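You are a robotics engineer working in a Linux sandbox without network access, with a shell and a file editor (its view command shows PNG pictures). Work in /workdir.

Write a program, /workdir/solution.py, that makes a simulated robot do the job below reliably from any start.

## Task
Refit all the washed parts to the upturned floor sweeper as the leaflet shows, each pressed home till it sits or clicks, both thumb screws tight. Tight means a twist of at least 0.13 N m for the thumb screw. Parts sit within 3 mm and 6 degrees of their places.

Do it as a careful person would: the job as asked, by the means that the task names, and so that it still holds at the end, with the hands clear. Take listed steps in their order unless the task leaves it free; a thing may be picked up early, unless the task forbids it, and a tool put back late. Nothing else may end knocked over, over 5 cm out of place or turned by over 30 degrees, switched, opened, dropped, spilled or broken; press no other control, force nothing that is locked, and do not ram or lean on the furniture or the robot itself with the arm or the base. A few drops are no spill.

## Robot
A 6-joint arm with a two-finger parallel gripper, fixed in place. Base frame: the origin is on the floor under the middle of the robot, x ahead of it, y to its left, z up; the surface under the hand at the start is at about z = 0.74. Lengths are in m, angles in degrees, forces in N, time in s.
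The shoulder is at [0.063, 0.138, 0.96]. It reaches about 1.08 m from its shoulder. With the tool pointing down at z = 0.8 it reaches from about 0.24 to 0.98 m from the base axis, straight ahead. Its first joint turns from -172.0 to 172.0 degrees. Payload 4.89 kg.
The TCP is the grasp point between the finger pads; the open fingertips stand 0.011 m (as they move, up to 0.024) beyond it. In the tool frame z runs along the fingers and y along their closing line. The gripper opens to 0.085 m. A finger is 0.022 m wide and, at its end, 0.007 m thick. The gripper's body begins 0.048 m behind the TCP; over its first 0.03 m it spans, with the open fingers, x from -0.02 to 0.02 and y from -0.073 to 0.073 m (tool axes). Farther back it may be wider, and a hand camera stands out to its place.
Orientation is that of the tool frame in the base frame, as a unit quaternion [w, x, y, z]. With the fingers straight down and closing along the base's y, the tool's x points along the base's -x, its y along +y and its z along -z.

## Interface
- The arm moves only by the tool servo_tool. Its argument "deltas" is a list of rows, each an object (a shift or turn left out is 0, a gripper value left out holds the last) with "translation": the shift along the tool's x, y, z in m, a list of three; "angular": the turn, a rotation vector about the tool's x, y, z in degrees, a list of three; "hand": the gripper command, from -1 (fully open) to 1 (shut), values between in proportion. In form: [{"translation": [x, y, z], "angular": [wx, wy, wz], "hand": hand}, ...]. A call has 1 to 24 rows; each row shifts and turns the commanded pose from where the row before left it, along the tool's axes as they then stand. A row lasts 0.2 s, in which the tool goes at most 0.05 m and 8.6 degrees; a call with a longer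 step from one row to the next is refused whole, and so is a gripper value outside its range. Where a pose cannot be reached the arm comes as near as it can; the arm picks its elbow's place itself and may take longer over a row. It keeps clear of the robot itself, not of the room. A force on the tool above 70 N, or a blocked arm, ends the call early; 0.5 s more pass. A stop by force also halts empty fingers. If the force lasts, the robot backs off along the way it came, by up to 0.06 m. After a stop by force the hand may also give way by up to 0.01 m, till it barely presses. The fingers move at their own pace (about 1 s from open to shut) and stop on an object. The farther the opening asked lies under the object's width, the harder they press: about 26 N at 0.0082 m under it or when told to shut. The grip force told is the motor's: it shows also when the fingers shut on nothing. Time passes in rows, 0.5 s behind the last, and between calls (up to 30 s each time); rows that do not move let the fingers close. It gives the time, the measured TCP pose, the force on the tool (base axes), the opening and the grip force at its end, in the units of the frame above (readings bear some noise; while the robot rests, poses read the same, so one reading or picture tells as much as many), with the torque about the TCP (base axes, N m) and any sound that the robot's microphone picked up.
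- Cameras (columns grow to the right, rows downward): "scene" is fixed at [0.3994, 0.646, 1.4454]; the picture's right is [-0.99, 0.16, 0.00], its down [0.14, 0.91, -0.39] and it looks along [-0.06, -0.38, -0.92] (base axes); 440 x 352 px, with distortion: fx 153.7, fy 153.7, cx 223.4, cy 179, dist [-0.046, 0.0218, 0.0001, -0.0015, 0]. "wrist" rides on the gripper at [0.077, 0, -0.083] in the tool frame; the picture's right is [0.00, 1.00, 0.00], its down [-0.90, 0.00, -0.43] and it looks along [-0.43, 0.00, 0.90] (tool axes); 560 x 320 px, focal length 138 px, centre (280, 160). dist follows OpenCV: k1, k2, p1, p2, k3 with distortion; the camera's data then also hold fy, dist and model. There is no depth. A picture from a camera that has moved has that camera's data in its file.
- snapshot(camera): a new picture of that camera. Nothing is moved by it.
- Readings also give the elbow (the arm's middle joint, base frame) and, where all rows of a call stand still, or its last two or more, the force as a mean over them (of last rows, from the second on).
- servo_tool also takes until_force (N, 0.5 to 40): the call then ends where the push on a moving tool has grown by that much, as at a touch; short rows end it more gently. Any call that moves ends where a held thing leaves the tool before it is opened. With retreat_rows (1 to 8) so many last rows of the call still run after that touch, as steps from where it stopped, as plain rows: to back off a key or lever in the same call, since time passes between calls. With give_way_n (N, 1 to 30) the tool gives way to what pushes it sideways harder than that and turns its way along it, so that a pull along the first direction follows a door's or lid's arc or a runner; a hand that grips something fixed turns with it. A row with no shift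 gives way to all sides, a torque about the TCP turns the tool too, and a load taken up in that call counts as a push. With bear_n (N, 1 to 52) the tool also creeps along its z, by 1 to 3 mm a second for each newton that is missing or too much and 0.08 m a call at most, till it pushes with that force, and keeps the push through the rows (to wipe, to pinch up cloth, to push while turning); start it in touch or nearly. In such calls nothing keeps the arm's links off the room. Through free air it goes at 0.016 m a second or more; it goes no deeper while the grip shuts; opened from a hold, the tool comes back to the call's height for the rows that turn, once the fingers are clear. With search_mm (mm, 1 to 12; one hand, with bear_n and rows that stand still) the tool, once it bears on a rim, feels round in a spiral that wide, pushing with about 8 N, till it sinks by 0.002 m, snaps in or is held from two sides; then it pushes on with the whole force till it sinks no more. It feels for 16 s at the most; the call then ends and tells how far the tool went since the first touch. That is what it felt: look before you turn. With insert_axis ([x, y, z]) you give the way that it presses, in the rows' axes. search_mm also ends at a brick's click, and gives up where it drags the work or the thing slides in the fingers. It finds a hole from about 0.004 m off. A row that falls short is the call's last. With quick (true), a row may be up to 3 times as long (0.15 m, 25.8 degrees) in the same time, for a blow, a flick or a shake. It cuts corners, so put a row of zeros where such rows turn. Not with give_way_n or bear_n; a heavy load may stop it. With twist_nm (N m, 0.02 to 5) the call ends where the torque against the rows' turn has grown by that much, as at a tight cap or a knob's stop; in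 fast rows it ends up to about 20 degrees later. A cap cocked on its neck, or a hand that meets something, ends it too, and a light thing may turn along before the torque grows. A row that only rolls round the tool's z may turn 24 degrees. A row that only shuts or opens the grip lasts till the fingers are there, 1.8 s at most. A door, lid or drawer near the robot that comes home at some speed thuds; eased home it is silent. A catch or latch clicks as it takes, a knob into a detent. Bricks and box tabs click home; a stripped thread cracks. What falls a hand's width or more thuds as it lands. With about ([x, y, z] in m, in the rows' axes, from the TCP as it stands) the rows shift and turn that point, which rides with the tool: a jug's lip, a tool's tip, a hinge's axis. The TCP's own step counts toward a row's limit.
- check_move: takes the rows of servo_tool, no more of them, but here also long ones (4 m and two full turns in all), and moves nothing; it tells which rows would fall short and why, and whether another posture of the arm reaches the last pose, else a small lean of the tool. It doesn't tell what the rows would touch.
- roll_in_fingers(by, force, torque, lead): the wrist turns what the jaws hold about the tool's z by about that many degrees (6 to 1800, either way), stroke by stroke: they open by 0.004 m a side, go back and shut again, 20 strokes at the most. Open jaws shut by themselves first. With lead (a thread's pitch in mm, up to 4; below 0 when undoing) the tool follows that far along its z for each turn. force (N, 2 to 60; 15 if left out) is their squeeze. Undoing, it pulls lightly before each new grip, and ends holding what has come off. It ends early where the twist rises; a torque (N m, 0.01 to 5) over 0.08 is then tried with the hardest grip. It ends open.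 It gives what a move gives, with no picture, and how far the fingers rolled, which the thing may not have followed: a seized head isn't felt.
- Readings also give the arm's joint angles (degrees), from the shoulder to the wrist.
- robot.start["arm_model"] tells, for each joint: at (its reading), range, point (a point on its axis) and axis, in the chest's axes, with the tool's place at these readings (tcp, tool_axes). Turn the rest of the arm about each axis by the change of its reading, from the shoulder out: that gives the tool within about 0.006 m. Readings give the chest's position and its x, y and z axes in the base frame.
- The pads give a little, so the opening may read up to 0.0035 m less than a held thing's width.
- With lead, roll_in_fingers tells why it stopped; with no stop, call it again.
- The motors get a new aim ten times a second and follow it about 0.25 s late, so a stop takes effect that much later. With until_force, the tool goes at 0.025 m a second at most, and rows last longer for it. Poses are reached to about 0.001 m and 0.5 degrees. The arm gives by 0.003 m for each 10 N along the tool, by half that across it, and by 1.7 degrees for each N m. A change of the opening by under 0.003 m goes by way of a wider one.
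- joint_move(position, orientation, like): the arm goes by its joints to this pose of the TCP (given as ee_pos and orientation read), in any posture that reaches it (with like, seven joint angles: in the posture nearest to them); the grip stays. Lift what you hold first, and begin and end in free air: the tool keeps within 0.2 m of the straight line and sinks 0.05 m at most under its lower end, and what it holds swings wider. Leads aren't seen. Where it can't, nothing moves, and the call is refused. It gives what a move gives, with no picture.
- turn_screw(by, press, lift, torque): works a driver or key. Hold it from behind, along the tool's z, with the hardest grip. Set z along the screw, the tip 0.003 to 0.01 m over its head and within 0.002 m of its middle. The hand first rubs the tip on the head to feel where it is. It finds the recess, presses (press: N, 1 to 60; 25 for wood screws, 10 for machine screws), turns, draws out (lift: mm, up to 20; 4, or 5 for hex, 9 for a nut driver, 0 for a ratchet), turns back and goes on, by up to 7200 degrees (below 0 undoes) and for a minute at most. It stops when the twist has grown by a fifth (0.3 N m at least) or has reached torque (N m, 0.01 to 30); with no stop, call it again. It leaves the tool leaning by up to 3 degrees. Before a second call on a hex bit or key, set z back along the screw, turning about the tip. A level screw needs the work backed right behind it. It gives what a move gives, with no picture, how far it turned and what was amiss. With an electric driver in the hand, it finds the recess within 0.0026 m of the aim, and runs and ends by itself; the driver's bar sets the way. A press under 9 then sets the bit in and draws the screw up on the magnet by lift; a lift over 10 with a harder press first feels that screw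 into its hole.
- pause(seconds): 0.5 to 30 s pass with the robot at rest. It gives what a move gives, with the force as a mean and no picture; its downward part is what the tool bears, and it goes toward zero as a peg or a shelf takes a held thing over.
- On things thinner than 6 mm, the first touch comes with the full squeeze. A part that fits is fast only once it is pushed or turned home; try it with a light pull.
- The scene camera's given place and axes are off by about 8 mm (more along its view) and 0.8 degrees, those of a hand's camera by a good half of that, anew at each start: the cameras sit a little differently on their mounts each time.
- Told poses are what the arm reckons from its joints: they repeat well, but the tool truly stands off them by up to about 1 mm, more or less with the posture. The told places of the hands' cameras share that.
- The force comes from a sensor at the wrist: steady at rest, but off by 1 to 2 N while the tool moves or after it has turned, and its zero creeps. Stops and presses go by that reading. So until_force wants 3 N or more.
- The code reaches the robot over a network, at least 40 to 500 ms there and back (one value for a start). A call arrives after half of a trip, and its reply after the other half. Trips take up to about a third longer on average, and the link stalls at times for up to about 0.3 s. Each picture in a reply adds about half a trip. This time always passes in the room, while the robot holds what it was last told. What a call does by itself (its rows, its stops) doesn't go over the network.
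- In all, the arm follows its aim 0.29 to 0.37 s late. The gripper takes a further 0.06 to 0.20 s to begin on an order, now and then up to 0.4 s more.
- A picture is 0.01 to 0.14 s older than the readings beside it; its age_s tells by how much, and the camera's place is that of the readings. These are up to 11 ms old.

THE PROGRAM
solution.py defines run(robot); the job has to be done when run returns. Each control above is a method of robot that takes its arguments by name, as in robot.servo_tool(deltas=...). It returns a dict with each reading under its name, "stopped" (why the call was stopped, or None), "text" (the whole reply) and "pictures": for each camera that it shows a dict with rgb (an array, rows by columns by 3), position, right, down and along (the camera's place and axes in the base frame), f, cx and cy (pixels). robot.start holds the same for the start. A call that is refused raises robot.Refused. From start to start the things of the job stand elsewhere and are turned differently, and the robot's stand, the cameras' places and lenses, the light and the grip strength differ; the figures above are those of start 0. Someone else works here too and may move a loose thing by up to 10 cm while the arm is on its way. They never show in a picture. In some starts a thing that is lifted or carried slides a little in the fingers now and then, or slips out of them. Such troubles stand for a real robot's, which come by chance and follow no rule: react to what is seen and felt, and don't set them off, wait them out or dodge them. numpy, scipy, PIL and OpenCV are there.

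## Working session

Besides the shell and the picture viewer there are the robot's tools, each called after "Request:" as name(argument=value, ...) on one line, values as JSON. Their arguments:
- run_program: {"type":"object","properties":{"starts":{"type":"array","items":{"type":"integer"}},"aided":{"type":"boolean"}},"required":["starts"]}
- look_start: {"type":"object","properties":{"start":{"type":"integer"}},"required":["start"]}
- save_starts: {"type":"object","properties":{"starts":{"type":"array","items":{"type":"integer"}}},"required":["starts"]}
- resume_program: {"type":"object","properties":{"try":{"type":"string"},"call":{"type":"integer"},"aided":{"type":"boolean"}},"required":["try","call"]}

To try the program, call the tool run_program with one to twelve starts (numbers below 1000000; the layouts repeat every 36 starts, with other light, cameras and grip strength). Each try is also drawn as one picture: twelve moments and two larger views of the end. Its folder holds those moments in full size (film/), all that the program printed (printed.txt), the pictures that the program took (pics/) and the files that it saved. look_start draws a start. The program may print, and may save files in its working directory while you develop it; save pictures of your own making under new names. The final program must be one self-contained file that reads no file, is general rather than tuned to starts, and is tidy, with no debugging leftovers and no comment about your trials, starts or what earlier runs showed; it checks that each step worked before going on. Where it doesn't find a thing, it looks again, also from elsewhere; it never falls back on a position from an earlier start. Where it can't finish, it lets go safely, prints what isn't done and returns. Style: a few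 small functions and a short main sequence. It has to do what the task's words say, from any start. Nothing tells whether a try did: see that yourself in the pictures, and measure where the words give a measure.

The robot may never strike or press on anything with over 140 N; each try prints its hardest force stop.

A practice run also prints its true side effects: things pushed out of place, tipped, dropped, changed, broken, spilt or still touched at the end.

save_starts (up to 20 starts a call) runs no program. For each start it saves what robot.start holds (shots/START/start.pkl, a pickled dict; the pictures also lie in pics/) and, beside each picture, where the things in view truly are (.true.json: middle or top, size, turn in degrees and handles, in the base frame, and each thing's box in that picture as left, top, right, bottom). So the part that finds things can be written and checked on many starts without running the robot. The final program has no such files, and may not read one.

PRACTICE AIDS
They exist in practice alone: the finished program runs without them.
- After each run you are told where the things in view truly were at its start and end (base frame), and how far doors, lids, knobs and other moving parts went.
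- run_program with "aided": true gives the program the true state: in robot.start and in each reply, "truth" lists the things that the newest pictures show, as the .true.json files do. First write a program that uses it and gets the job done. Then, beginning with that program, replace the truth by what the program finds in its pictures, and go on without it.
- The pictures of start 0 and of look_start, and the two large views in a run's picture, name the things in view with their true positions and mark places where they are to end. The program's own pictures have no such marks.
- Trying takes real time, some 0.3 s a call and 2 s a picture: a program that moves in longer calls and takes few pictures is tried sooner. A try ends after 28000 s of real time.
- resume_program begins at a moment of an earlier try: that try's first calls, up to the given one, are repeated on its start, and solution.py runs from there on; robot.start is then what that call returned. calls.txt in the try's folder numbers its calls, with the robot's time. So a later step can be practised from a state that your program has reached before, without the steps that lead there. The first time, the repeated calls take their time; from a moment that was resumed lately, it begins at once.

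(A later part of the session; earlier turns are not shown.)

```bash
cd /workdir && ls && wc -l src/* && cat src/60_handle*
```

```text
build.sh
dev
ev
final.sh
lg
pics
py
runs
shots
show
sm
solution.py
src
start0
tmp
trb
two
   29 src/00_head.py
  146 src/10_geometry.py
  118 src/20_models.py
  183 src/30_vision.py
  167 src/35_find.py
  115 src/40_arm.py
  266 src/50_bench.py
  165 src/60_handle.py
  312 src/70_steps.py
 1501 total
# ---------------------------------------------------------------- choosing a grip

BITE = 5.0  # how far the fingertips reach beyond the middle of a pinch
HOVER = 55.0
Move = namedtuple('Move', 'cost grip goal final')  # a final goal is in the sweeper's frame; any other is a rest on the table


class Grip:
    """A way to hold a part: the tool's pose in the part's frame, and the width between the pads.

    A skewed grip comes at the part turned about the upright; the part turns into line as the fingers shut.
    """

    def __init__(self, rank, pinch, flip, lean, slide, skew, play):
        middle, self.width = pinch
        self.rank, self.skew, self.cost = rank, skew, abs(slide) + 2 * abs(skew) + 2 * (10 - play)
        self.gape = min(85, self.width + play + abs(skew))
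        self.pads = pose(slide, 0, tip_depth(self.width + 0.4 * abs(skew)) - BITE)
        self.tool, self.approach = (middle @ pose(rz=flip + by) @ DOWN @ pose(ry=lean) @ inv(self.pads) for by in (0, skew))

    def fits(self, shape):
        return all(hand_shape(round(opening)).distance(T, shape.points).min() > gap
                   for T, opening, gap in ((self.tool, self.width + 3, 0), (self.approach, self.gape, 1.5)))

    def likeness(self, other):
        """The cost of resembling a grip that has failed."""
        return max(0, 40 - norm(turn_of(inv(self.approach) @ other.approach)) - 4 * abs(self.gape - other.gape))

    def cramp(self, bench, part, tool, opening):
        """The cost of too little room for the hand with the fingers up to this wide."""
        return cramp(min(bench.room(shape, tool, part) for shape in (hand_shape(round(self.width)), hand_shape(round(opening)), WRIST)))

    def reach(self, bench, part, tool, opening):
        """The cost of coming down to this tool pose."""
        allowed = all(bench.allows(shifted(tool, z=z)) for z in (0, HOVER / 2, HOVER))
        return self.cramp(bench, part, tool, opening) if allowed else FAR


@lru_cache(maxsize=None)
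def grips_of(kind):
    top, lying = SHAPES[kind].corners[:, 2].max(), 103 if kind == 'wiper' else 90
    pinches = [(pose(rz=turn) @ pose(*at), width) for turn, *at, width in PINCHES[kind]]
    pinches += [(pose(z=top / 2, rx=s * lying), top) for s in SIDES]  # from foot to top, for a part that lies on its side
    gapes = [(0, 4.5)] + [(skew, 10) for skew in ([0] if kind == 'screw' else range(-36, 37, 12))]
    return [Grip(0 if kind in TURNS else rank, pinch, flip, lean, slide, *gape) for (rank, pinch), flip, lean, slide, gape
            in product(enumerate(pinches), (0, 180), range(-180, 180, 10), (0, -6, 6), gapes)]


def snatches(part):
    """Rough grips across the top of a part as it lies, good only for getting it out of an awkward place."""
    points = apply(part.T, part.shape.points)
    for yaw, offset, depth in product(range(0, 180, 15), (0, -0.5, 0.5), (0, 5, 12, 20)):
        frame = pose(*part.centre, rz=yaw_of(part.T) + yaw) @ pose(offset * part.shape.reach)
        x, y, z = apply(inv(frame), points).T
        height = z[abs(x) < 11].max(initial=-FAR) - depth
        y = y[(abs(x) < 11) & (z > height - BITE)]
        for flip, lean in product((0, 180), (0, -25, 25)) if len(y) and np.ptp(y) < 75 else ():
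            yield Grip(FAR, (inv(part.T) @ frame @ pose(0, (y.min() + y.max()) / 2, height), np.ptp(y)), flip, lean, 0, 0, 10)


def lean_of(tool):
    return np.degrees(np.arccos(np.clip(-tool[..., 2, 2], -1, 1)))


def strain(tool):
    lean, roll = lean_of(tool), abs(tool[..., 2, 1])
    return np.maximum(lean, 2 * lean - 50) + 300 * roll + FAR * ((lean > 62) | (roll > 0.4))


def cramp(room):
    return 30 * max(0, 0.5 - room)


def flips_left(kind, T):
    """How many quarter turns in the hand a part that lies like this needs to stand upright."""
    level = any(abs((T @ pose(rz=pinch[0]))[2, 1]) < 0.4 for pinch in PINCHES[kind])
    return 0 if T[2, 2] > 0.7 else 1 if T[2, 2] > -0.4 and level else 2


def rests(bench, part):
    """Poses on the table that bring the part nearer to being fitted, each with its cost."""
    spots, now = bench.free_spots(part), flips_left(part.kind, part.T)
    as_it_lies = shifted(part.T, *-part.centre[:2], -apply(part.T, part.shape.corners)[:, 2].min())
    for rest in attitudes(part.kind, by_hand=True) + [as_it_lies]:
        flips = flips_left(part.kind, rest)
        cost = 100 + 160 * flips + 100 * part.moves * (flips >= now) + 100 * (rest is as_it_lies)
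        for spot, yaw in product(spots * (flips <= now), range(0, 360, 45)):
            goal = pose(*spot[:2], TABLE_Z, rz=yaw) @ rest
            yield cost + 0.02 * norm(spot - part.centre) + cramp(bench.room(part.shape, shifted(goal, z=8), part) - 7), goal


def holds(part):
    """The grips that suit the way the part lies, the best first, each with its cost."""
    grips = [(grip.cost, grip) for grip in grips_of(part.kind)] + [(130 + grip.width, grip) for grip in snatches(part)]
    return sorted([(cost + strain(T) + twist(T) + sum(map(grip.likeness, part.failed)), grip)
                   for cost, grip in grips if strain(T := part.T @ grip.approach) < FAR], key=lambda hold: hold[0])


def twist(tool):
    return max(0, abs(split(tool)[5]) - 90) / 20


def ending_costs(part, grip, ends, final):
    """The costs of letting go of the part at these poses. Only a screw goes into its place at a slant; a rest wants a deep hold."""
    tools = ends @ grip.tool
    askew = (grip.skew != 0) | (lean_of(tools) > (42 if part.kind == 'screw' else 12))
    shallow = norm((grip.tool @ grip.pads)[:3, 3] - part.shape.middle)
    return strain(tools) + np.where(final, strain(tools) + 10 * grip.rank + FAR * askew, min(2 * shallow, 40))


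def onward_cost(bench, part, rest, step):
    """By how much the move after this rest is harder than it should be."""
    now, part.T = part.T, part.shape.settled(rest, TABLE_Z)
    part.moves += 1
    cost = best_move(bench, part, holds(part), step, False).cost - (20, 230, 390)[flips_left(part.kind, part.T)]
    part.T, part.moves = now, part.moves - 1
    return np.clip(cost, 0, 250)


def best_move(bench, part, grips, step, foresight=True):
    """The best move for a part: to its place in this step if there's a good grip for that, else to a rest on the table."""
    places = [] if bench.held or bench.on_sweeper(part) else [(0, bench.sweeper @ pose(*step.place))]
    turns = [pose(rz=turn) for turn in range(0, 360, TURNS.get(part.kind, 180))]
    extras, ends, goals = map(np.array, zip(*[
        (extra, goal @ turn, n) for n, (extra, goal) in enumerate([*places, *rests(bench, part)]) for turn in turns]))
    final = goals < len(places)
    unforeseen, best = ~final & foresight, Move(FAR, None, None, False)
    for cost, grip in takewhile(lambda hold: hold[0] + extras.min() < best.cost, grips):
        costs = cost + ending_costs(part, grip, ends, final)
        if (costs + extras).min() < best.cost and not bench.held:
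            costs += grip.reach(bench, part, part.T @ grip.approach, grip.gape) if grip.fits(part.shape) else FAR
        hopeful = np.argsort(costs + extras)[:np.sum(costs + extras < best.cost)]
        for n in (n for n in hopeful if costs[n] + extras[n] < best.cost):
            tool = shifted(ends[n] @ grip.tool, z=step.inside - 1 if final[n] else 3)
            costs[n] += twist(tool) + grip.reach(bench, part, tool, grip.width + 4 if final[n] else grip.gape)
            if costs[n] + extras[n] < best.cost and unforeseen[n]:
                extras[goals == goals[n]] += onward_cost(bench, part, ends[n], step)
                unforeseen[goals == goals[n]] = False
            if costs[n] + extras[n] < best.cost:
                best = Move(costs[n] + extras[n], grip, inv(bench.sweeper) @ ends[n] if final[n] else ends[n], final[n])
    return best


def choose(bench, part, step):
    move = best_move(bench, part, [(0, part.grip)] if bench.held else holds(part), step, not bench.held)
    if not move.grip:
        bench.ghosts.append(Part(part.kind, part.T))
        raise Trouble('there is no way to hold it')
    log('grip', part.kind, move.cost, move.final, vec(move.grip.tool @ DOWN), vec(move.goal))
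    return move


def pushes(bench, part):
    """Ways to push a part along the table, through its middle: the cost, the tool's pose behind the part, and the shift."""
    for yaw in range(0, 360, 15):
        frame = pose(*part.centre[:2], TABLE_Z + 5, rz=yaw_of(part.T) + yaw)
        along, across, _ = apply(inv(frame) @ part.T, part.shape.points).T
        behind, way = frame @ pose(along[abs(across) < 15].min() - 17), 85 * frame[:3, 0]
        crowding = cramp(bench.room(part.shape, shifted(part.T, *way[:2], 8), part)) / 10
        merit = bench.freedom(part, part.centre + way[None])[0] - crowding - 150 * sum(norm(way - old) < 50 for old in part.balked)
        for turn, lean in product(range(0, 360, 90), (0, -20, 20)):
            tool = behind @ pose(rz=turn + 90) @ DOWN @ pose(ry=lean) @ pose(z=-tip_depth(0))
            path = [(tool, None), (shifted(tool, *way / 2), part), (shifted(tool, *way), part)]
            room = min(bench.room(shape, T, but) if bench.allows(T) else -FAR for shape in (hand_shape(0), WRIST) for T, but in path)
            yield cramp(room) + cramp(room - 6) / 4 - merit, tool, way
```

```bash
cd /workdir && cat src/70_steps* && cat final.sh build.sh && cat tmp/r.py dev/resume.py dev/log.py
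```

```text
# ---------------------------------------------------------------- handling a part

def inspect(bench, part):
    """Look at the part from close by, aslant too if it may have tumbled, or else from higher up; gives whether it's still there."""
    x, y, z = bench.floor(part.kind, part.centre)
    spin = next((split(part.T @ grip.approach)[5].clip(-120, 120) for _, grip in holds(part)), 0)
    height = max(z + 115, apply(part.T, part.shape.corners)[:, 2].max() + 40) - TABLE_Z
    first = bench.arm.robot.n  # log
    stances = [(-45, -150, 0), (-45, 150, 0)] * (part.kind in bench.upset) + [(0, 0, 0)]
    views = [bench.look_from(*apply(join(x, y, 0, 0, 0, turn), stance)[:2], height, turn)
             for turn in (spin - np.copysign(100, spin), spin) for stance in stances]
    note(bench, 'close', kind=part.kind, T=part.T, first=first)  # log
    if not bench.recheck(part, views):
        bench.search(part.centre)
    return part in bench.parts


def nudge(bench, part):
    """Push a part that the hand can't get round into the open, with the shut fingertips."""
    arm = bench.arm
    _, tool, way = min(pushes(bench, part), key=lambda push: push[0])
    log('nudge', _, vec(tool @ DOWN), way)
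    part.balked.append(way)
    bench.travel(shifted(tool, z=PLATE + 10), 0)
    if not arm.feel(tool, 6, 5):
        arm.feel(shifted(tool, *way), 10, 5)
        part.T, part.failed = shifted(part.T, *0.7 * (arm.T - tool)[:2, 3]), []
    arm.go(shifted(arm.aim, *-0.05 * way[:2], HOVER))


def ease_out(bench, latched):
    """Draw the held part gently off the sweeper. If it sticks, or a fitted part comes with it, press it back and let go."""
    arm, low = bench.arm, bench.arm.aim
    arm.heard = ''
    if arm.feel(shifted(low, z=25), 12) or 'pop' in arm.heard and not latched:
        arm.feel(shifted(low, z=-5), 20)
        let_go(bench, 4)
        raise Trouble('it is stuck')


def take(bench, part, move):
    arm, grip, tool = bench.arm, move.grip, part.T @ move.grip.approach
    part.failed.append(grip)
    latched, part.pressed = part.pressed, False
    bench.travel(shifted(tool, z=HOVER + 40 * bool(grip.cramp(bench, part, shifted(tool, z=HOVER - 15), 85))), grip.gape)
    arm.feel(tool, 6, 5)
    bench.ghosts.append(Part(part.kind, part.T))
    if arm.T[2, 3] > tool[2, 3] + BITE + 1:
        raise Trouble('something is in the way of the fingers')
    arm.grip(0)
    x, _, z = apply(inv(arm.T @ grip.pads), (tool @ grip.pads)[:3, 3])
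    log('in hand', x, z)
    if arm.opening < grip.width / 2 or move.final and abs(arm.opening - grip.width) > 6:
        arm.grip(grip.gape)
        raise Trouble('the fingers missed it')
    bench.ghosts.pop()
    bench.held, bench.in_hand, part.grip = part, pose(x, 0, z) @ inv(grip.tool), grip
    if bench.on_sweeper(part):
        ease_out(bench, latched)
    arm.go(shifted(tool, z=HOVER), step=20)
    if arm.opening < grip.width / 2 or move.final and not -3 < arm.opening - grip.width < 1.2:
        raise Trouble('it does not sit well in the fingers')
    part.failed.pop()


def carry(bench, T):
    """Bring the held part to pose T."""
    before = bench.arm.opening
    bench.travel(T @ inv(bench.in_hand), None)
    if bench.arm.opening < before / 2:
        raise Trouble('it slipped out of the fingers')


def let_go(bench, by):
    part, bench.held = bench.held, None
    part.T = bench.arm.T @ bench.in_hand
    bench.arm.grip(bench.arm.opening + by)


def set_down(bench, move):
    arm, part = bench.arm, bench.held
    carry(bench, shifted(move.goal, z=25))
    arm.feel(shifted(arm.aim, z=-30), 4)
    let_go(bench, move.grip.gape - arm.opening)
    part.T = part.shape.settled(part.T, TABLE_Z)
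    arm.go(shifted(arm.aim, z=HOVER))


def fit_in_hand(shape, T, view):
    """The held part's true pose: it may sit to one side on the pads, or have slid down."""
    pivot, fits = pose(*T[:3, 3], rz=yaw_of(view.tool)), []
    for x, z, slack in [(x, 0, (1.7, 0.3, 0.05)) for x in range(-6, 7, 3)] + [(0, z, (0.7, 0.3, 2)) for z in (-3, -6)]:
        start = pivot @ pose(x, 0, z) @ inv(pivot) @ T
        P, share = fit_edges(shape, start, [view], (*slack, 0.05, 0.05, 0.3), (4, 3, 2, 1.5), pivot=pivot)
        fits.append(((share + 0.1) * (1 - norm((P - T)[:3, 3] * (0.09, 0.09, 0.045))), P))
    log('hand', np.array([f[0] for f in fits]))
    return max(fits, key=lambda fit: fit[0])[1]


def aim(bench, step, move):
    """Hold the part over its place and look; gives the tool's pose with the part seated, and how far the part seems to have sagged."""
    arm, shape = bench.arm, bench.held.shape
    for _ in range(3):
        goal = bench.sweeper @ move.goal
        carry(bench, shifted(goal, z=step.entry + 15))
        view = arm.look()
        note(bench, 'aim', kind=step.kind, T=arm.T @ bench.in_hand, pads=arm.T @ move.grip.pads, sweeper=bench.sweeper)  # log
        T = fit_in_hand(shape, arm.T @ bench.in_hand, view)
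        log('slid', vec(inv(arm.T @ bench.in_hand) @ T), truth(bench, step.kind, T))
        bench.track(view, [(shape, T)])
        if norm((bench.sweeper @ move.goal - goal)[:3, 3]) < 8:
            break
    sag = (arm.T @ bench.in_hand - T)[2, 3]
    return shifted(bench.sweeper @ move.goal @ inv(T) @ arm.T, z=-sag), max(sag, 0)


def lower(arm, T):
    """Feel down to T, going on from wherever the sides of a pocket push the hand."""
    for force in (5, 8, 8):
        before = arm.T[2, 3]
        if not arm.feel(T, force, 2) or not T[2, 3] + 1 < arm.T[2, 3] < before - 0.5:
            return
        T = shifted(T, *(arm.T - T)[:2, 3])


def insert(bench, step, move):
    """Lower the held part into its place, feeling round where it meets a rim, and let go of it there."""
    arm, part = bench.arm, bench.held
    arm.heard = ''
    for search in (2.5, 4, 6):
        tool, sag = aim(bench, step, move)
        roomy = (h for h in np.arange(1.2, step.inside, 0.5) if not move.grip.cramp(bench, part, shifted(tool, z=h), move.grip.width + 6))
        end = min(1.33 * next(roomy, FAR), step.inside - 1.4)  # high enough for the opening fingers to unlatch no neighbour
        arm.go(shifted(tool, z=step.entry + 4 + sag))
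        lower(arm, shifted(tool, z=end))
        log('end', end, 'off', vec(inv(tool) @ arm.T))
        on_rim = arm.T[2, 3] > tool[2, 3] + step.inside and 'snap' not in arm.heard
        if on_rim:
            arm.follow([arm.aim] * 2, bear_n=9, search_mm=search, insert_axis=(-arm.T[2, :3]).tolist())
            log('off', vec(inv(tool) @ arm.T))
        if arm.T[2, 3] < tool[2, 3] + step.inside + sag or 'snap' in arm.heard:
            let_go(bench, 4)
            arm.go(shifted(arm.aim, z=45))
            if on_rim:
                bench.track(arm.look(), [(part.shape, part.T)])
            part.T = bench.sweeper @ move.goal
            return
        arm.go(shifted(arm.aim, z=15))
    raise Trouble('it would not go in')


def over_top(bench, step, along, opening):
    """The upright tool pose at which the fingertips are level with the top of the fitted part."""
    T = bench.sweeper @ pose(*step.place) @ pose(along, 0, step.top + tip_depth(opening))
    poses = [T @ pose(rz=turn) @ DOWN for turn in range(0, 360, 180 if step.kind == 'bearing' else 90)]
    return min(poses, key=lambda P: abs(split(P)[5] - split(bench.arm.aim)[5]) + FAR * (not bench.allows(P)))


def press(bench, step, force):
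    """Press on a part in its place with the fingertips; gives whether it sits at its height."""
    arm, opening, proud = bench.arm, 14 if step.kind == 'bearing' else 0, []
    arm.grip(opening)
    for along in step.presses:
        T = over_top(bench, step, along, opening)
        above = shifted(T, z=step.inside + 8)
        arm.go(above)
        arm.feel(shifted(T, z=-4 - 0.3 * force), force, 1.5)
        if arm.T[2, 3] > T[2, 3] + 2 and len(step.presses) == 1 and force > 10:
            arm.follow([arm.aim] * 2, bear_n=force, search_mm=force / 5)
        proud.append(arm.T[2, 3] - T[2, 3])
        arm.go(above)
    log('proud', np.array(proud), arm.heard, step.kind, force)
    return -3 < min(proud) and max(proud) < 2


def press_home(bench, step, click):
    """Press ever harder till the part sits and, if a click is due, has clicked. Too much force on the lid would unlatch the cup."""
    for force in (10, 16, 22, 24 if step.kind == 'lid' else 40):
        seated = press(bench, step, force)
        if seated and ('snap' in bench.arm.heard or not click):
            return
    raise Trouble('it did not click' if seated else 'it does not sit at its height')


def relatch(bench, done):
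    """If a latch has let go, press the parts fitted so far again, the nearest first; gives whether all latches hold."""
    arm, steps = bench.arm, [step for step in done if step.kind in CLICKING]
    bare = [step for step in steps if step.kind != 'cup' or all(other.kind != 'lid' for other in steps)]
    for force, step in product((10, 18), sorted(bare, key=lambda step: norm(np.subtract(step.place, done[-1].place)))):
        with suppress(Trouble):
            if arm.latches < len(steps):
                log('RELATCH', step.kind)
                bench.travel(shifted(over_top(bench, step, step.presses[0], 0), z=20), 0)
                press(bench, step, force)
    all_hold, arm.latches = arm.latches >= len(steps), len(steps)
    return all_hold


def tighten(bench, step):
    """Turn a thumb screw that stands in its hole till it is tight."""
    arm = bench.arm
    head = over_top(bench, step, 0, 24)[:3, 3]
    arm.go(join(*head + (0, 0, 14), 0, 0, split(arm.T)[5]), 35)
    for _ in range(7):
        arm.feel(join(*head - (0, 0, 4.5), 0, 0, split(arm.T)[5]), 6)
        stopped = arm.call(arm.robot.roll_in_fingers, by=1800, force=20, torque=0.18, lead=0.8)
        if stopped:
            arm.go(shifted(arm.aim, z=20), 35)
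            if 'torque asked for' in stopped:
                return
    raise Trouble('it did not come tight')


def in_place(bench, step, part):
    off = inv(bench.sweeper @ pose(*step.place)) @ part.T
    return norm(off[:2, 3]) < 4 and off[2, 3] < step.inside and off[2, 2] > 0.99 and (part.kind in TURNS or abs(off[1, 0]) < 0.1)


def bring(bench, step, part):
    """Put the part in its place, or else lay it so that it is easier to take; gives whether it got to its place."""
    move = choose(bench, part, step)
    awkward = move.grip.cramp(bench, part, part.T @ move.grip.approach, move.grip.gape) + 40 * len(part.failed) > 100
    if awkward and bench.floor(part.kind, part.centre)[2] == TABLE_Z:
        nudge(bench, part)
        return False
    take(bench, part, move)
    if move.final:
        insert(bench, step, move)
    else:
        part.moves += 1
        set_down(bench, move)
    return move.final


def attempt(bench, step, part):
    """Look at the part, bring it to its place unless it is there, and make it fast."""
    if not inspect(bench, part):
        return
    there = in_place(bench, step, part) and not part.pressed
    if there or bring(bench, step, part):
        part.pressed = True
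        if step.kind == 'screw':
            tighten(bench, step)
            if QUICK: step = step._replace(top=36)  # log
        press_home(bench, step, step.kind in CLICKING and not there)
        part.fitted = True


def recover(bench, step, part):
    """After a mishap: put down what is held, draw back and look where things are now."""
    arm = bench.arm
    bench.upset.add(part.kind)
    with suppress(Trouble):
        arm.go(shifted(arm.aim, z=25), step=6)
    if bench.held:
        part.T = arm.T @ bench.in_hand
        if arm.opening > 1:
            set_down(bench, choose(bench, part, step))
            bench.ghosts.append(Part(part.kind, part.T))
        part.T, bench.held = part.shape.settled(part.T, bench.floor(part.kind, part.centre)[2]), None
    bench.search(part.centre)


def stand_clear(bench):
    """Put down what is still held, and take the open hand out of the way."""
    arm = bench.arm
    if bench.held:
        with suppress(Trouble):
            arm.feel(shifted(arm.aim, z=TABLE_Z - arm.T[2, 3]), 4)
        let_go(bench, 10)
    with suppress(Trouble):
        arm.go(shifted(arm.aim, z=80))
        arm.grip(85)


def refit(bench, step):
    """Do one step of the leaflet, trying again after any mishap."""
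    for _ in range(14):
        part = bench.loose(step.kind)
        log('=====', step.kind, vec(part.T))
        for action in (attempt, recover, recover):
            try:
                action(bench, step, part)
                break
            except Trouble as trouble:
                print(f'{step.kind}: {trouble}')
                log('TROUBLE', trouble)
        else:
            stand_clear(bench)
        if part.fitted:
            return
        bench.upset.add(step.kind)
    raise Trouble(f'the {step.kind} could not be fitted')


def run(robot):
    robot = Spy(robot)  # log
    bench, done, latched = Bench(robot), [], True
    try:
        bench.find_sweeper()
        bench.survey()
        log('missing', bench.missing())
        for step in STEPS:
            keep(bench)  # log
            refit(bench, step)
            done.append(step)
            latched &= relatch(bench, done)
        print('All parts are in place and both screws are tight.', 'All latches hold.' if latched else 'A latch has let go and is not fast.')
    except (Trouble, robot.Refused) as trouble:
        print(f'Stopped: {trouble}. Not fitted:', ', '.join(step.kind for step in STEPS[len(done):]))
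    stand_clear(bench)
    final(bench)  # log
#!/bin/bash
# build the finished solution.py, without the dev lines
cd /workdir; python3 - "${1:-solution.py}" <<'P'
import glob,re,sys,ast,collections
text='\n\n\n'.join(open(f).read().strip('\n') for f in sorted(glob.glob('src/*.py')))+'\n'
text=''.join(l for l in text.splitlines(True) if not re.match(r'\s*log\(',l) and not l.rstrip().endswith('# log'))
open(sys.argv[1],'w').write(text); tree=ast.parse(text)
words=collections.Counter(re.findall(r'[A-Za-z_]\w*',text))
for node in ast.walk(tree):
    names=[node.name] if isinstance(node,(ast.FunctionDef,ast.ClassDef,ast.alias)) else [node.id] if isinstance(node,ast.Name) and isinstance(node.ctx,ast.Store) else [node.attr] if isinstance(node,ast.Attribute) and isinstance(node.ctx,ast.Store) else []
    for n in names:
        if words[n]<2 and n not in('run','numpy'): print('unused',n)
    if isinstance(node,ast.FunctionDef):
        loads={n.id for n in ast.walk(node) if isinstance(n,ast.Name) and isinstance(n.ctx,ast.Load)}
        for n in {n.id for n in ast.walk(node) if isinstance(n,ast.Name) and isinstance(n.ctx,ast.Store)}|{a.arg for a in node.args.args}:
            if n not in loads and n!='_': print('unused in',node.name,n)
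print(len(text.splitlines()),'lines, longest',max(map(len,text.splitlines())))
P
#!/bin/bash
# usage: build.sh [extra dev files]
cd /workdir; python3 - "$@" <<'P'
import glob,sys
open('solution.py','w').write('\n\n\n'.join(open(f).read().strip('\n') for f in sorted(glob.glob('src/*.py'))+sys.argv[1:])+'\n')
P
python3 -c "import ast;ast.parse(open('/workdir/solution.py').read())"
QUICK=False; DROP=0.0; RESUME_STATE='/workdir/runs/038_start113/state092.pkl'; RESUME_N=132; RESUME_AT=(687.63,-13.96,766.,-127.1,127.46,0); RESUME_STEPS=1
def run(robot):
    robot=Spy(robot); robot.n=RESUME_N; bench=Bench(robot)
    d=pickle.load(open(RESUME_STATE,'rb'))
    for k,T,s,fit in d['parts']: p=Part(k,T,s); p.fitted=fit; bench.parts.append(p)
    for k in('sweeper','leaflet','table','outline'): setattr(bench,k,d[k])
    bench.arm.lens.mount,bench.arm.lens.tint=d['mount'],d['tint']
    done=sum(p.fitted for p in bench.parts)
    try:
        if RESUME_AT:
            part=bench.loose(STEPS[done].kind); part.T=pose(*RESUME_AT)
        for step in STEPS[done:done+RESUME_STEPS]:
            keep(bench); refit(bench,step)
    except Trouble as t: print('Stopped',t)
    stand_clear(bench)
import pickle,time,os
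np.set_printoptions(precision=2,suppress=True,linewidth=200)
def vec(T): return np.r_[T[:3,3],turn_of(T)]
_LOG=open('log.txt','a') if 'runs' in os.getcwd() else None
def log(*a):
    print(*[round(float(x),2) if isinstance(x,(float,np.floating)) else x for x in a],file=_LOG,flush=True)
class Spy:
    def __init__(s,robot): s.r=robot; s.start=robot.start; s.Refused=robot.Refused; s.n=0; s.rng=np.random.default_rng(int(sum(p['rgb'].sum() for k,p in robot.start.get('pictures',{}).items() if k=='wrist'))); s.t0=time.time(); s.last=robot.start; s.truth=robot.start.get('truth')
    def __getattr__(s,name):
        def f(**k):
            if QUICK and name=='roll_in_fingers': k['by']=300
            drop=name=='servo_tool' and len(k)==1 and len(k['deltas'])>9 and s.last['gripper_force']>10 and s.last['grip_width']>.002 and s.rng.random()<DROP
            if drop: k['deltas']=k['deltas'][:int(len(k['deltas'])*min(1,s.rng.uniform(.15,1.02)))][:23]+[{'hand':1-(s.last['grip_width']*1000+5)/42.5}]
            r=getattr(s.r,name)(**k); s.n+=1
            if drop: r=s.r.servo_tool(deltas=[{'hand':1}]); s.n+=1; r['stopped']='DROP: left the tool'
            if QUICK and name=='roll_in_fingers': r['stopped']='torque asked for'
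            if name=='snapshot':
                s.truth=r.get('truth')
                pickle.dump(dict(pic=r['pictures'][k['camera']],truth=s.truth,last={a:b for a,b in s.last.items() if a not in('pictures','truth')}),open(f'v{s.n:03d}.pkl','wb')); log(f'  #{s.n} snap t={time.time()-s.t0:.0f}')
            else:
                s.last=r
                extra={a:b for a,b in r.items() if a not in('stopped','text','clock','ee_pos','orientation','force','moment','grip_width','gripper_force','joint angles','elbow','pictures','truth','chest position','chest axes') and not a.startswith(('joints allow','stop','mean force'))}
                log(f'  #{s.n}',name[:5],len(k.get('deltas',())),{a:(np.round(b,2).tolist()) for a,b in k.items() if a!='deltas'} or '','p',np.array(r['ee_pos'])*1000,'F',np.array(r['force']).round(1),'w',round(r['grip_width']*1000,1),'g',r['gripper_force'],(r['stopped'] or '').split('; the commanded')[0].replace('stopped in row ','STOP').replace(': the force on the tool changed by as much as was asked',''),extra or '')
            return r
        return f
TN={'bearing':'roller bearing','roller':'brush roller','battery':'battery pack','cover':'battery cover','filter':'pleated filter','wheel':'wheel unit','brush':'corner brush','screw':'thumb screw','guard':'roller guard','wiper':'wiper strip','caster':'front caster','cup':'dust cup','lid':'dust cup lid','tray':'roller holder'}
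def truth(bench,kind,T):
    ts=[t for t in bench.arm.robot.truth or [] if t['name']==TN[kind]]
    if not ts: return ''
    t=min(ts,key=lambda t:norm(np.array(t['centre'])*1000-T[:3,3]))
    return f"TRUE {apply(inv(T),np.array(t['centre'])*1000).round(1)} yaw {wrap(t['yaw']-yaw_of(T),180):.1f} tilt {t['tilt']} foot {t['foot_top_z'][0]*1000-802:.0f}"
def keep(b):
    pickle.dump(dict(parts=[(p.kind,p.T,p.score,p.fitted) for p in b.parts],sweeper=b.sweeper,leaflet=b.leaflet,table=b.table,outline=b.outline,mount=b.arm.lens.mount,tint=b.arm.lens.tint,n=b.arm.robot.n),open(f'state{b.arm.robot.n:03d}.pkl','wb'))
def note(b,tag,**k): pickle.dump(k,open(f'{tag}{b.arm.robot.n:03d}.pkl','wb'))
def final(b):
    ts={}
    for spin in (13,100):
        b.look_from(*b.sweeper[:2,3],170,spin)
        for t in b.arm.robot.truth or []: ts[(t['name'],tuple(np.round(t['centre'],2)))]=t
    pickle.dump(list(ts.values()),open('final.pkl','wb'))
QUICK=True; DROP=0.15
```

```bash
cd /workdir && cat src/00_head.py src/40_arm.py src/50_bench.py
```

```text
"""Refit the washed parts to the upturned floor sweeper, in the leaflet's order.

Lengths are in mm, angles in degrees, forces in N; poses are 4 x 4 matrices in the base frame.
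"""
from collections import namedtuple
from contextlib import suppress
from functools import cached_property, lru_cache
from itertools import product, takewhile

import cv2
import numpy as np
from scipy.spatial import ConvexHull, cKDTree
from scipy.spatial.transform import Rotation

FAR = 1e6
SIDES = (-1, 1)
TABLE_Z = 740.0
PLATE = 62.0  # height of the sweeper's upturned plate over the table
RAMPS = {  # each colour from shade to full light
    'wood': [(14, 9, 4), (40, 30, 17), (110, 87, 59), (200, 165, 120), (205, 185, 155)],
    'steel': [(0, 0, 0), (62, 60, 60), (72, 68, 62), (252, 248, 244)],
    'red': [(30, 1, 0), (90, 11, 7), (160, 46, 40), (220, 72, 66), (246, 126, 117)],
    'orange': [(30, 7, 2), (110, 45, 15), (205, 113, 48), (248, 152, 70)],
    'yellow': [(38, 23, 1), (110, 77, 13), (205, 175, 72), (250, 222, 96)],
    'green': [(5, 18, 2), (29, 69, 22), (57, 109, 52), (108, 202, 109)],
    'teal': [(2, 16, 16), (23, 67, 66), (50, 110, 110), (80, 190, 190), (170, 230, 230)],
    'blue': [(3, 6, 18), (14, 33, 68), (50, 92, 165), (126, 160, 215)],
}
COLOURS = list(RAMPS) + ['black', 'white']  # the dark and the light end of steel
# ---------------------------------------------------------------- the arm

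DOWN = pose(ry=180)
AXIS = np.array([60.0, 0.0, 960.0])  # where the first two joints' axes meet
UPPER_ARM, FOREARM, WRIST_SIDE, WRIST_OUT, WRIST_TO_TCP = 425.0, 392.0, 134.0, 100.0, 242.0


class Trouble(Exception):
    """Something didn't work."""


def bearing_of(point):
    return np.degrees(np.arctan2(point[1] - AXIS[1], point[0] - AXIS[0]))


def split(T):
    """A tool pose as its place, its lean (a level rotation vector) and its spin relative to the arm."""
    lean = swing((0, 0, -1), T[:3, 2])
    yaw = yaw_of(pose(0, 0, 0, *-lean) @ T @ DOWN)
    return np.r_[T[:3, 3], lean[:2], wrap(yaw - bearing_of(T[:3, 3]) + 13)]


def join(x, y, z, lean_x, lean_y, spin):
    return pose(x, y, z, lean_x, lean_y) @ pose(rz=spin + bearing_of((x, y)) - 13) @ DOWN


def between(A, B, step=45.0, turn=7.0):
    """Poses from after A up to B, along which the last joint doesn't wind up."""
    a, b = split(A), split(B)
    swing = abs(b[5] - a[5] + bearing_of(b) - bearing_of(a)) + norm(b[3:5] - a[3:5])
    count = int(max(norm(b[:3] - a[:3]) / step, swing / turn)) + 1
    yaws = np.linspace(a[5] + bearing_of(a), b[5] + bearing_of(b), count + 1)
    return [join(*p[:5], yaw - bearing_of(p)) for p, yaw in zip(np.linspace(a, b, count + 1), yaws)][1:]


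def wrist_points(T):
    """Points along the axes of the wrist and forearm with the tool at T, or None if T is out of easy reach."""
    wrist = T[:3, 3] - WRIST_TO_TCP * T[:3, 2] - AXIS
    if norm(wrist[:2]) < 250:
        return None
    first = np.arctan2(wrist[1], wrist[0]) - np.arcsin(WRIST_SIDE / norm(wrist[:2]))
    side = np.array([-np.sin(first), np.cos(first), 0])
    out = unit(np.cross(T[:3, 2], side))
    end = wrist - WRIST_OUT * out - WRIST_SIDE * side
    span = norm(end)
    if not 150 < span < UPPER_ARM + FOREARM - 8 or out @ T[:3, 0] > 0.96 or abs(split(T)[5]) > 172:
        return None
    along = (UPPER_ARM ** 2 - FOREARM ** 2 + span ** 2) / (2 * span)
    elbow = (end * along + np.cross(end, side) * np.sqrt(UPPER_ARM ** 2 - along ** 2)) / span
    bend = wrist - WRIST_OUT * out
    links = [(wrist + 140 * T[:3, 2], wrist - 25 * T[:3, 2]), (wrist, bend - 25 * out), (bend, end - 25 * side),
             (end + 50 * unit(end - elbow), (end + elbow) / 2)]
    return AXIS + np.vstack([np.linspace(a, b, 7) for a, b in links])


class Arm:
    """The robot's controls in terms of poses, with its latest readings."""

    def __init__(self, robot):
        self.robot, self.lens, self.heard = robot, Lens(), ''
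        self.latches = 0  # how many hold: each snaps as it takes and pops as it lets go
        self.read(robot.start)

    def read(self, reply):
        w, x, y, z = reply['orientation']
        self.T = pose(*1000 * np.array(reply['ee_pos']), *Rotation.from_quat([x, y, z, w]).as_rotvec(degrees=True))
        self.aim, self.opening = self.T, 1000 * reply['grip_width']
        sounds = str(reply.get('heard', ''))
        self.heard += sounds
        self.latches += sounds.count('snap') - sounds.count('pop')

    def call(self, control, **arguments):
        """Work one of the robot's controls; gives why it was stopped, or None."""
        try:
            reply = control(**arguments)
        except self.robot.Refused as refusal:
            raise Trouble(refusal) from None
        self.read(reply)
        return reply['stopped']

    def follow(self, poses, opening=None, **options):
        """Run through the poses; gives why a feeling move ended early, or None."""
        for first in range(0, len(poses), 24):
            batch = poses[first:first + 24]
            steps = [inv(A) @ B for A, B in zip([self.aim] + batch, batch)]
            rows = [{'translation': (step[:3, 3] / 1000).tolist(), 'angular': turn_of(step).tolist()} for step in steps]
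            if opening is not None:
                rows[0]['hand'] = float(np.clip(1 - opening / 42.5, -1, 1))
            stopped = self.call(self.robot.servo_tool, deltas=rows, **options)
            if stopped and 'left the tool' in stopped:
                raise Trouble('it slipped out of the fingers')
            if stopped and not options:
                raise Trouble(stopped)
            if stopped or 'bear_n' in options:
                return stopped
            lag = inv(batch[-1]) @ self.T
            self.aim = batch[-1] @ pose(*0.4 * lag[:3, 3], *0.4 * turn_of(lag)) if norm(lag[:3, 3]) < 5 else self.T
        return None

    def go(self, T, opening=None, step=45.0, **options):
        return self.follow(between(self.aim, T, step) + [T], opening, **options)

    def feel(self, T, force, step=3.0):
        """Creep to T; gives whether a push of this force stopped the hand."""
        way = (T - self.aim)[:3, 3]
        stopped = self.go(T, step=max(step, norm(way) / 22), until_force=force)
        if stopped:
            self.aim = shifted(T, *unit(way) * (unit(way) @ (self.T - T)[:3, 3]))
        return bool(stopped)

    def grip(self, opening):
        self.follow([self.aim] * 2, opening)

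    def look(self):
        return View(self.robot.snapshot(camera='wrist')['pictures']['wrist'], self.lens, self.T, self.opening)
# ---------------------------------------------------------------- the bench: what stands where

SNUG = 0.03  # slack for a pose that is known to be level and on the table


class Part:
    def __init__(self, kind, T, score=1.0):
        if kind == 'roller':
            T = pose(*T[:3, 3], rz=yaw_of(T)) @ pose(ry=-np.degrees(np.arcsin(T[2, 0])))
        self.kind, self.shape, self.T, self.score = kind, SHAPES[kind], T, score
        self.fitted, self.pressed, self.grip, self.moves = False, False, None, 0
        self.failed, self.balked = [], []  # grips and pushes that didn't work

    @property
    def centre(self):
        return apply(self.T, self.shape.middle)

    def resembles(self, other):
        return self.kind == other.kind and norm(self.centre - other.centre) < 20 and self.T[:3, 2] @ other.T[:3, 2] > 0.85

    def overlaps(self, other):
        return 'tray' not in (self.kind, other.kind) and any(
            (a.shape.distance(a.T, apply(b.T, b.shape.points[::5])) < 4).mean() > 0.3 for a, b in ((self, other), (other, self)))


class Bench:
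    """The arm and the things around it."""

    def __init__(self, robot):
        self.arm, self.parts, self.table = Arm(robot), [], pose(rz=-90)
        self.hunches = []  # what looked somewhat like a part
        self.ghosts = []  # parts that proved not to lie as they seemed to
        self.upset = set()  # the kinds of which one has been dropped, pushed or turned
        self.sweeper = self.leaflet = self.outline = self.held = self.in_hand = None

    def fixtures(self):
        return [(SWEEPER, self.sweeper), (LEAFLET, self.leaflet)]

    def near(self, point, reach, but=None):
        """The shapes and poses of the parts within reach of a point."""
        return [(p.shape, p.T) for p in self.parts if p is not but and norm(p.T[:3, 3] - point) < reach + p.shape.radius]

    def aloft(self, points):
        """How far points stay from the table and the sweeper's body."""
        body = np.maximum(BODY.distance(self.sweeper, points), -HOLLOWS.distance(self.sweeper, points))
        return np.minimum(body, points[:, 2] - TABLE_Z)

    def room(self, shape, T, but=None):
        """How far a shape at pose T stays from the table, the sweeper, the leaflet and the parts."""
        points = apply(T, shape.points)
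        points = points[points[:, 2] < TABLE_Z + 125]
        gaps = [[25.0], self.aloft(points)]
        for other, place in [(LEAFLET, self.leaflet)] + self.near(T[:3, 3], shape.radius, but):
            gaps += [other.distance(place, points), shape.distance(T, apply(place, other.corners))]
        return np.concatenate(gaps).min()

    def load(self):
        """Points all over the hand and what it holds, in the tool's frame."""
        held = [apply(self.in_hand, self.held.shape.corners)] if self.held else []
        return np.vstack([hand_shape(70).points[::3], WRIST.points[::2]] + held)

    def off_leaflet(self, points):
        across, up, before = apply(inv(self.leaflet @ SHEET), points).T
        return norm(np.c_[abs(across) - 210, up - 300, before].clip(0)).min()

    def allows(self, T):
        """Whether the arm reaches a pose with its links clear of everything and the hand clear of the leaflet."""
        wrist = wrist_points(T)
        if wrist is None or self.leaflet is None:
            return wrist is not None
        low = wrist[3:][wrist[3:, 2] < TABLE_Z + 150]
        if len(low) and np.min([self.aloft(low)] + [shape.distance(P, low) for shape, P in self.near(AXIS, FAR, self.held)]) < 52:
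            return False
        return self.off_leaflet(wrist) > 52 and self.off_leaflet(apply(T, self.load())) > 6

    def clears(self, T):
        """Whether the hand and what it holds pass over the parts."""
        loads = [(self.held.shape, T @ self.in_hand)] if self.held else []
        return all(self.room(shape, place, self.held) > 2 for shape, place in loads + [(hand_shape(85), T)])

    def route(self, A, B):
        """Poses from A to B that rise over the parts and go round the leaflet."""
        if norm(split(A) - split(B)) < 15:
            return between(A, B) + [B]
        ceiling = 18 + max([TABLE_Z + PLATE + 10] + [apply(p.T, p.shape.corners)[:, 2].max() for p in self.parts if p is not self.held])
        back = -(self.table if self.leaflet is None else self.leaflet)[:2, 1]
        for ways_in in sorted(product(range(0, 400, 70), repeat=2), key=sum):
            a, b = (shifted(T, *by * back, max(0, ceiling - apply(T, self.load())[:, 2].min())) for T, by in zip((A, B), ways_in))
            up, over, down = ([] if np.allclose(P, Q) else between(P, Q, 30 if self.held else 45) for P, Q in ((A, a), (a, b), (b, B)))
            slanting = (up if ways_in[0] else []) + (down if ways_in[1] else [])
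            if all(map(self.allows, (up + over + down)[1:])) and all(map(self.clears, slanting)):
                return up + [a] + over + [b] + down + [B]
        raise Trouble('no way round the leaflet')

    def travel(self, T, opening=85):
        self.arm.follow(self.route(self.arm.aim, T), opening)

    def look_from(self, x, y, height, spin, lean=0.0):
        """A picture from over this spot, or from as near to it as the arm may go."""
        out = pose(rz=bearing_of((x, y)))[:2, :2]
        dodges = sorted(grid(range(0, -600, -20), range(-75, 76, 25), range(-40, 41, 20)), key=norm)
        poses = (join(*(x, y) + out @ by[:2], TABLE_Z + height, *-lean * out[:, 1], spin + by[2]) for by in dodges)
        self.travel(next(filter(self.allows, poses), self.arm.aim))
        return self.arm.look()

    def find_sweeper(self):
        """Find the sweeper and the leaflet, and learn the hand camera's mount and tint on the sweeper's plate."""
        arm, pictures = self.arm, self.arm.robot.start['pictures']
        ahead = np.array([480, 250, TABLE_Z + PLATE])
        hints = [match_pattern(sweeper_pattern(), [view], ahead, 400, range(0, 360, 15), 14)
                 for view in (View(pictures['scene'], Lens()), View(pictures['wrist'], arm.lens, arm.T))]
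        spots = [T[:3, 3] for _, T in sorted(hints, key=lambda hint: -hint[0])]
        for spot in spots + [apply(pose(rz=a), (600, 0, ahead[2])) for a in (40, 15, -10, 65)]:
            views = [self.look_from(*spot[:2], 260, 13)]
            score, T = match_pattern(sweeper_pattern(), views, spot, 180, range(0, 360, 15), 12)
            if score > 0.58:
                break
        else:
            raise Trouble('the sweeper is nowhere to be seen')
        x, y = T[:2, 3]
        out = pose(x, y, TABLE_Z, rz=bearing_of((x, y)) - 90)
        leaning = self.look_from(*apply(out, (0, -30, 0))[:2], 210, 13, 35)
        for spin, height, back, lean in ((-110, 150, 25, 0), (13, 110, 30, 18), (130, 150, 25, 0), (70, 115, -10, -15)):
            arm.go(join(x, y, TABLE_Z + height, 0, 0, spin) @ pose(-back, ry=-lean))
            views.append(arm.look())
        arm.lens.tint = tint_of(T, views)
        slack = (10, 10, 0.01, 0.01, 0.01, 5)
        T, _ = fit_edges(SWEEPER, T, views, slack, (10, 8, 5, 3), lens=arm.lens)
        bare = join(*apply(T, (-70, -35, tip_depth(0))), 0, 0, 70)
        arm.go(shifted(bare, z=15), 0)
        if arm.feel(shifted(bare, z=-15), 4, 1.5):
            T[2, 3] = arm.T[2, 3] - tip_depth(0)
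        self.sweeper, _ = fit_edges(SWEEPER, T, views, slack, (3, 2, 2), lens=arm.lens)
        log('sweeper', vec(self.sweeper), vec(arm.lens.mount), arm.lens.tint)
        yaws = yaw_of(out) + np.arange(-45, 46, 9)
        self.leaflet = match_pattern(leaflet_pattern(), [leaning], apply(out, (0, 250, 0)), 220, yaws, 14)[1]
        self.table = out @ pose(rz=wrap(yaw_of(self.leaflet) - yaw_of(out)) / 2)

    def track(self, view, others=()):
        """Update the sweeper's pose, and that of the fitted parts, from a view."""
        fitted = [part for part in self.parts if part.fitted]
        shape, slack = assembly(len(fitted)), (5, 5, 0.05, 0.01, 0.01, 2)
        T, share = fit_edges(shape, self.sweeper, [view], slack, (3, 2, 1.5), others)
        if share < 0.45:
            moved_to = match_pattern(sweeper_pattern(), [view], T[:3, 3], 120, yaw_of(T) + np.arange(-45, 46, 9), 8)[1]
            fits = [fit_edges(shape, start, [view], slack, (14, 9, 5, 3, 2, 1.5), others) for start in (self.sweeper, moved_to)]
            T, share = max((T, share + 0.1), *fits, key=lambda fit: fit[1])
        log('track', share, vec(inv(self.sweeper) @ T))
        for part in fitted:
            part.T = T @ inv(self.sweeper) @ part.T
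        self.sweeper = T

    def floor(self, kind, points):
        """These points, brought to the height at which a part would rest there: on the sweeper, the tray or the table."""
        points = points * (1, 1, 0) + (0, 0, TABLE_Z)
        stands = [(SWEEPER, self.sweeper, PLATE)] + [(p.shape, p.T, IN_TRAY.get(kind, 20)) for p in self.parts if p.kind == 'tray']
        points[..., 2] += np.max([height * (shape.distance(T, points + (0, 0, 10)) < 0) for shape, T, height in stands], 0)
        return points

    def on_sweeper(self, part):
        return self.floor(part.kind, part.centre)[2] == TABLE_Z + PLATE

    def oddness(self, part):
        """What speaks against a find: it is sunk into something, refuted, large yet tipped over, or a mere white bar."""
        sunk = max(0, -3 - self.aloft(apply(part.T, part.shape.points)).min())
        steadiness = min((part.shape.reach / 140) ** 2, 0.04 if part.kind in self.upset else 0.18)
        return 0.04 * sunk + 0.15 * sum(map(part.resembles, self.ghosts)) + steadiness * (1 - part.T[2, 2]) + 0.3 * (part.kind == 'wiper')

    def check(self, kind, T, views, but=None):
        """The part that the views show near pose T, resting or propped up by something, with a score that tells how surely."""
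        shape, fits = SHAPES[kind], [Part(kind, T, 0.0)]
        others = self.fixtures() + self.near(T[:3, 3], shape.radius + 20, but)
        views = best_views(shape, T, views, self.fixtures())
        for start, give in [(shape.settled(T, self.floor(kind, apply(T, shape.middle))[2]), SNUG), (T, 6.0)][:len(views)]:
            if give == SNUG or any(other.distance(place, apply(T, shape.points)).min() < 2 for other, place in others):
                P, share = fit_edges(shape, start, views, (10, 10, give, give, give, 15), (6, 4, 2, 1.5) if give == SNUG else (3, 2, 1.5), others)
                by_colours, by_edges = likeness(shape, P, views, others)
                score = (share + by_colours) / 2 + 3 * (by_edges - 0.3)
                fits.append(Part(kind, P, score - 0.2 * (give > SNUG) - self.oddness(Part(kind, P))))
        return max(fits, key=lambda part: part.score)

    def plan(self, views, but=None):
        plan, known = Plan(views, [(LEAFLET, self.leaflet)]), [(MOUTHS, self.sweeper)] + self.near(AXIS, FAR, but)
        plan.explain(BODY, self.sweeper, known)
        for shape, T in known:
            plan.explain(shape, T)
        return plan

    def recheck(self, part, views):
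        """Update a loose part's pose from new views; gives whether it's still there."""
        guesses = self.plan(views, part).guesses(part.kind, self.floor(part.kind, part.centre), 1 + (part.kind in self.upset))
        fits = [self.check(part.kind, T, views, part) for _, T in [(0, part.T)] + guesses]
        seen = max(fits, key=lambda fit: fit.score + 0.05 * (fit is fits[0]))
        log('recheck', part.kind, seen.score, vec(inv(part.T) @ seen.T), truth(self, part.kind, seen.T))
        part.score = seen.score  # log
        if seen.score < (0.3 if self.on_sweeper(seen) else 0.5):
            return False
        part.T = seen.T
        return True

    def missing(self):
        kinds = [step[0] for step in STEPS] + ['tray']
        return [kind for kind in SHAPES if kinds.count(kind) > sum(part.kind == kind for part in self.parts)]

    def spot(self, views, frame, width, depth):
        """Add the missing parts that the views show within so far of a frame's origin."""
        plan, xs, ys = self.plan(views), np.arange(-width, width, CELL), np.arange(-depth, depth, CELL)
        cells = apply(shifted(frame, z=TABLE_Z - frame[2, 3]), grid(xs, ys, [0])).reshape(len(xs), len(ys), 3)
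        self.outline = plan.table_outline(cells) if self.outline is None else self.outline
        mask = np.reshape([cv2.pointPolygonTest(self.outline, (x, y), True) > 10 for x, y, _ in cells.reshape(-1, 3)], cells.shape[:2])
        for effort, count, least in ((0, 3, 1.0), (0, 14, 0.85), (1, 6, 0.7), (2, 2, 0.65)):
            found = []
            for kind in self.missing():
                points = plan.blobs(SHAPES[kind], self.floor(kind, cells), mask, count)
                guesses = sorted([guess for point in points for guess in plan.guesses(kind, point, effort)], key=lambda g: -g[0])
                found += [self.check(kind, T, views) for _, T in guesses[:2 * count + 4 * effort]]
            for part in sorted(found, key=lambda p: -p.score):
                if part.score > least and part.kind in self.missing() and not any(map(part.overlaps, self.parts)):
                    log('found', effort, part.kind, part.score, vec(part.T), truth(self, part.kind, part.T))
                    self.parts.append(part)
                    plan.explain(part.shape, part.T)
            self.hunches += [part for part in found if 0.2 < part.score < least]

    def survey(self, shift=0.0):
        """Look the table over for the missing parts."""
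        right = [(90, -130, 0), (380, -50, -90), (400, 190, -90), (330, 330, 90), (330, 70, 90)]
        views = [self.look_from(*apply(self.table, (x + shift, y, 0))[:2], 210, 13 + spin)
                 for x, y, spin in [(-x, y, -spin) for x, y, spin in right[::-1]] + right]
        self.leaflet, _ = fit_edges(LEAFLET, self.leaflet, views, (10, 10, SNUG, SNUG, SNUG, 4), (6, 4, 2), [(SWEEPER, self.sweeper)])
        self.spot(views, self.table @ pose(y=90), 660, 400)

    def search(self, point):
        """Look afresh at the loose parts round a point, and for those that are missing."""
        over = pose(*point, rz=bearing_of(point))
        views = [self.look_from(*apply(over, (x, y, 0))[:2], 190, 13 + spin) for x, y, spin in ((10, -20, 80), (-10, 0, 0), (10, 20, -80))]
        for part in [p for p in self.parts if not p.fitted and p.kind != 'tray' and norm((p.centre - point)[:2]) < 120]:
            if not self.recheck(part, views):
                self.parts.remove(part)
        self.spot(views, over, 260, 260)
        self.hunches = [hunch for hunch in self.hunches if norm((hunch.centre - point)[:2]) > 40]

    def loose(self, kind):
        """The nearest loose part of this kind. If none is known, look closely at what resembled one, then all over again."""
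        for tries in range(10):
            parts = [part for part in self.parts if part.kind == kind and not part.fitted]
            hunches = [hunch for hunch in self.hunches if hunch.kind == kind and not any(map(hunch.overlaps, self.parts))]
            if parts:
                return min(parts, key=lambda part: norm(part.centre - AXIS))
            if tries in (2, 5):
                self.survey(50 * (-1) ** tries)
            elif hunches:
                self.search(max(hunches, key=lambda hunch: hunch.score).centre)
        raise Trouble(f'no {kind} is to be seen')

    def freedom(self, part, points):
        """How far these spots on the table are from all other things, from the table's edge and from the end of easy reach."""
        points = points * (1, 1, 0) + (0, 0, TABLE_Z + 8)
        return np.min([shape.distance(T, points) for shape, T in self.near(AXIS, FAR, part)] + [
            BODY.distance(self.sweeper, points) - 20, LEAFLET.distance(self.leaflet, points) - 40, 900 - norm((points - AXIS)[:, :2]),
            [cv2.pointPolygonTest(self.outline, tuple(point[:2]), True) for point in points]], 0)

    def free_spots(self, part):
        """Spots on the table, to either side of the sweeper, with room for this part and the hand."""
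        points = apply(self.table, grid(np.arange(-480, 481, 20), np.arange(-200, 201, 20), [0]))
        merit = self.freedom(part, points).clip(max=part.shape.radius + 60) - 0.03 * norm(points - part.centre)
        return [half[m.argmax()] for half, m in zip(np.array_split(points, 2), np.array_split(merit, 2))]
```

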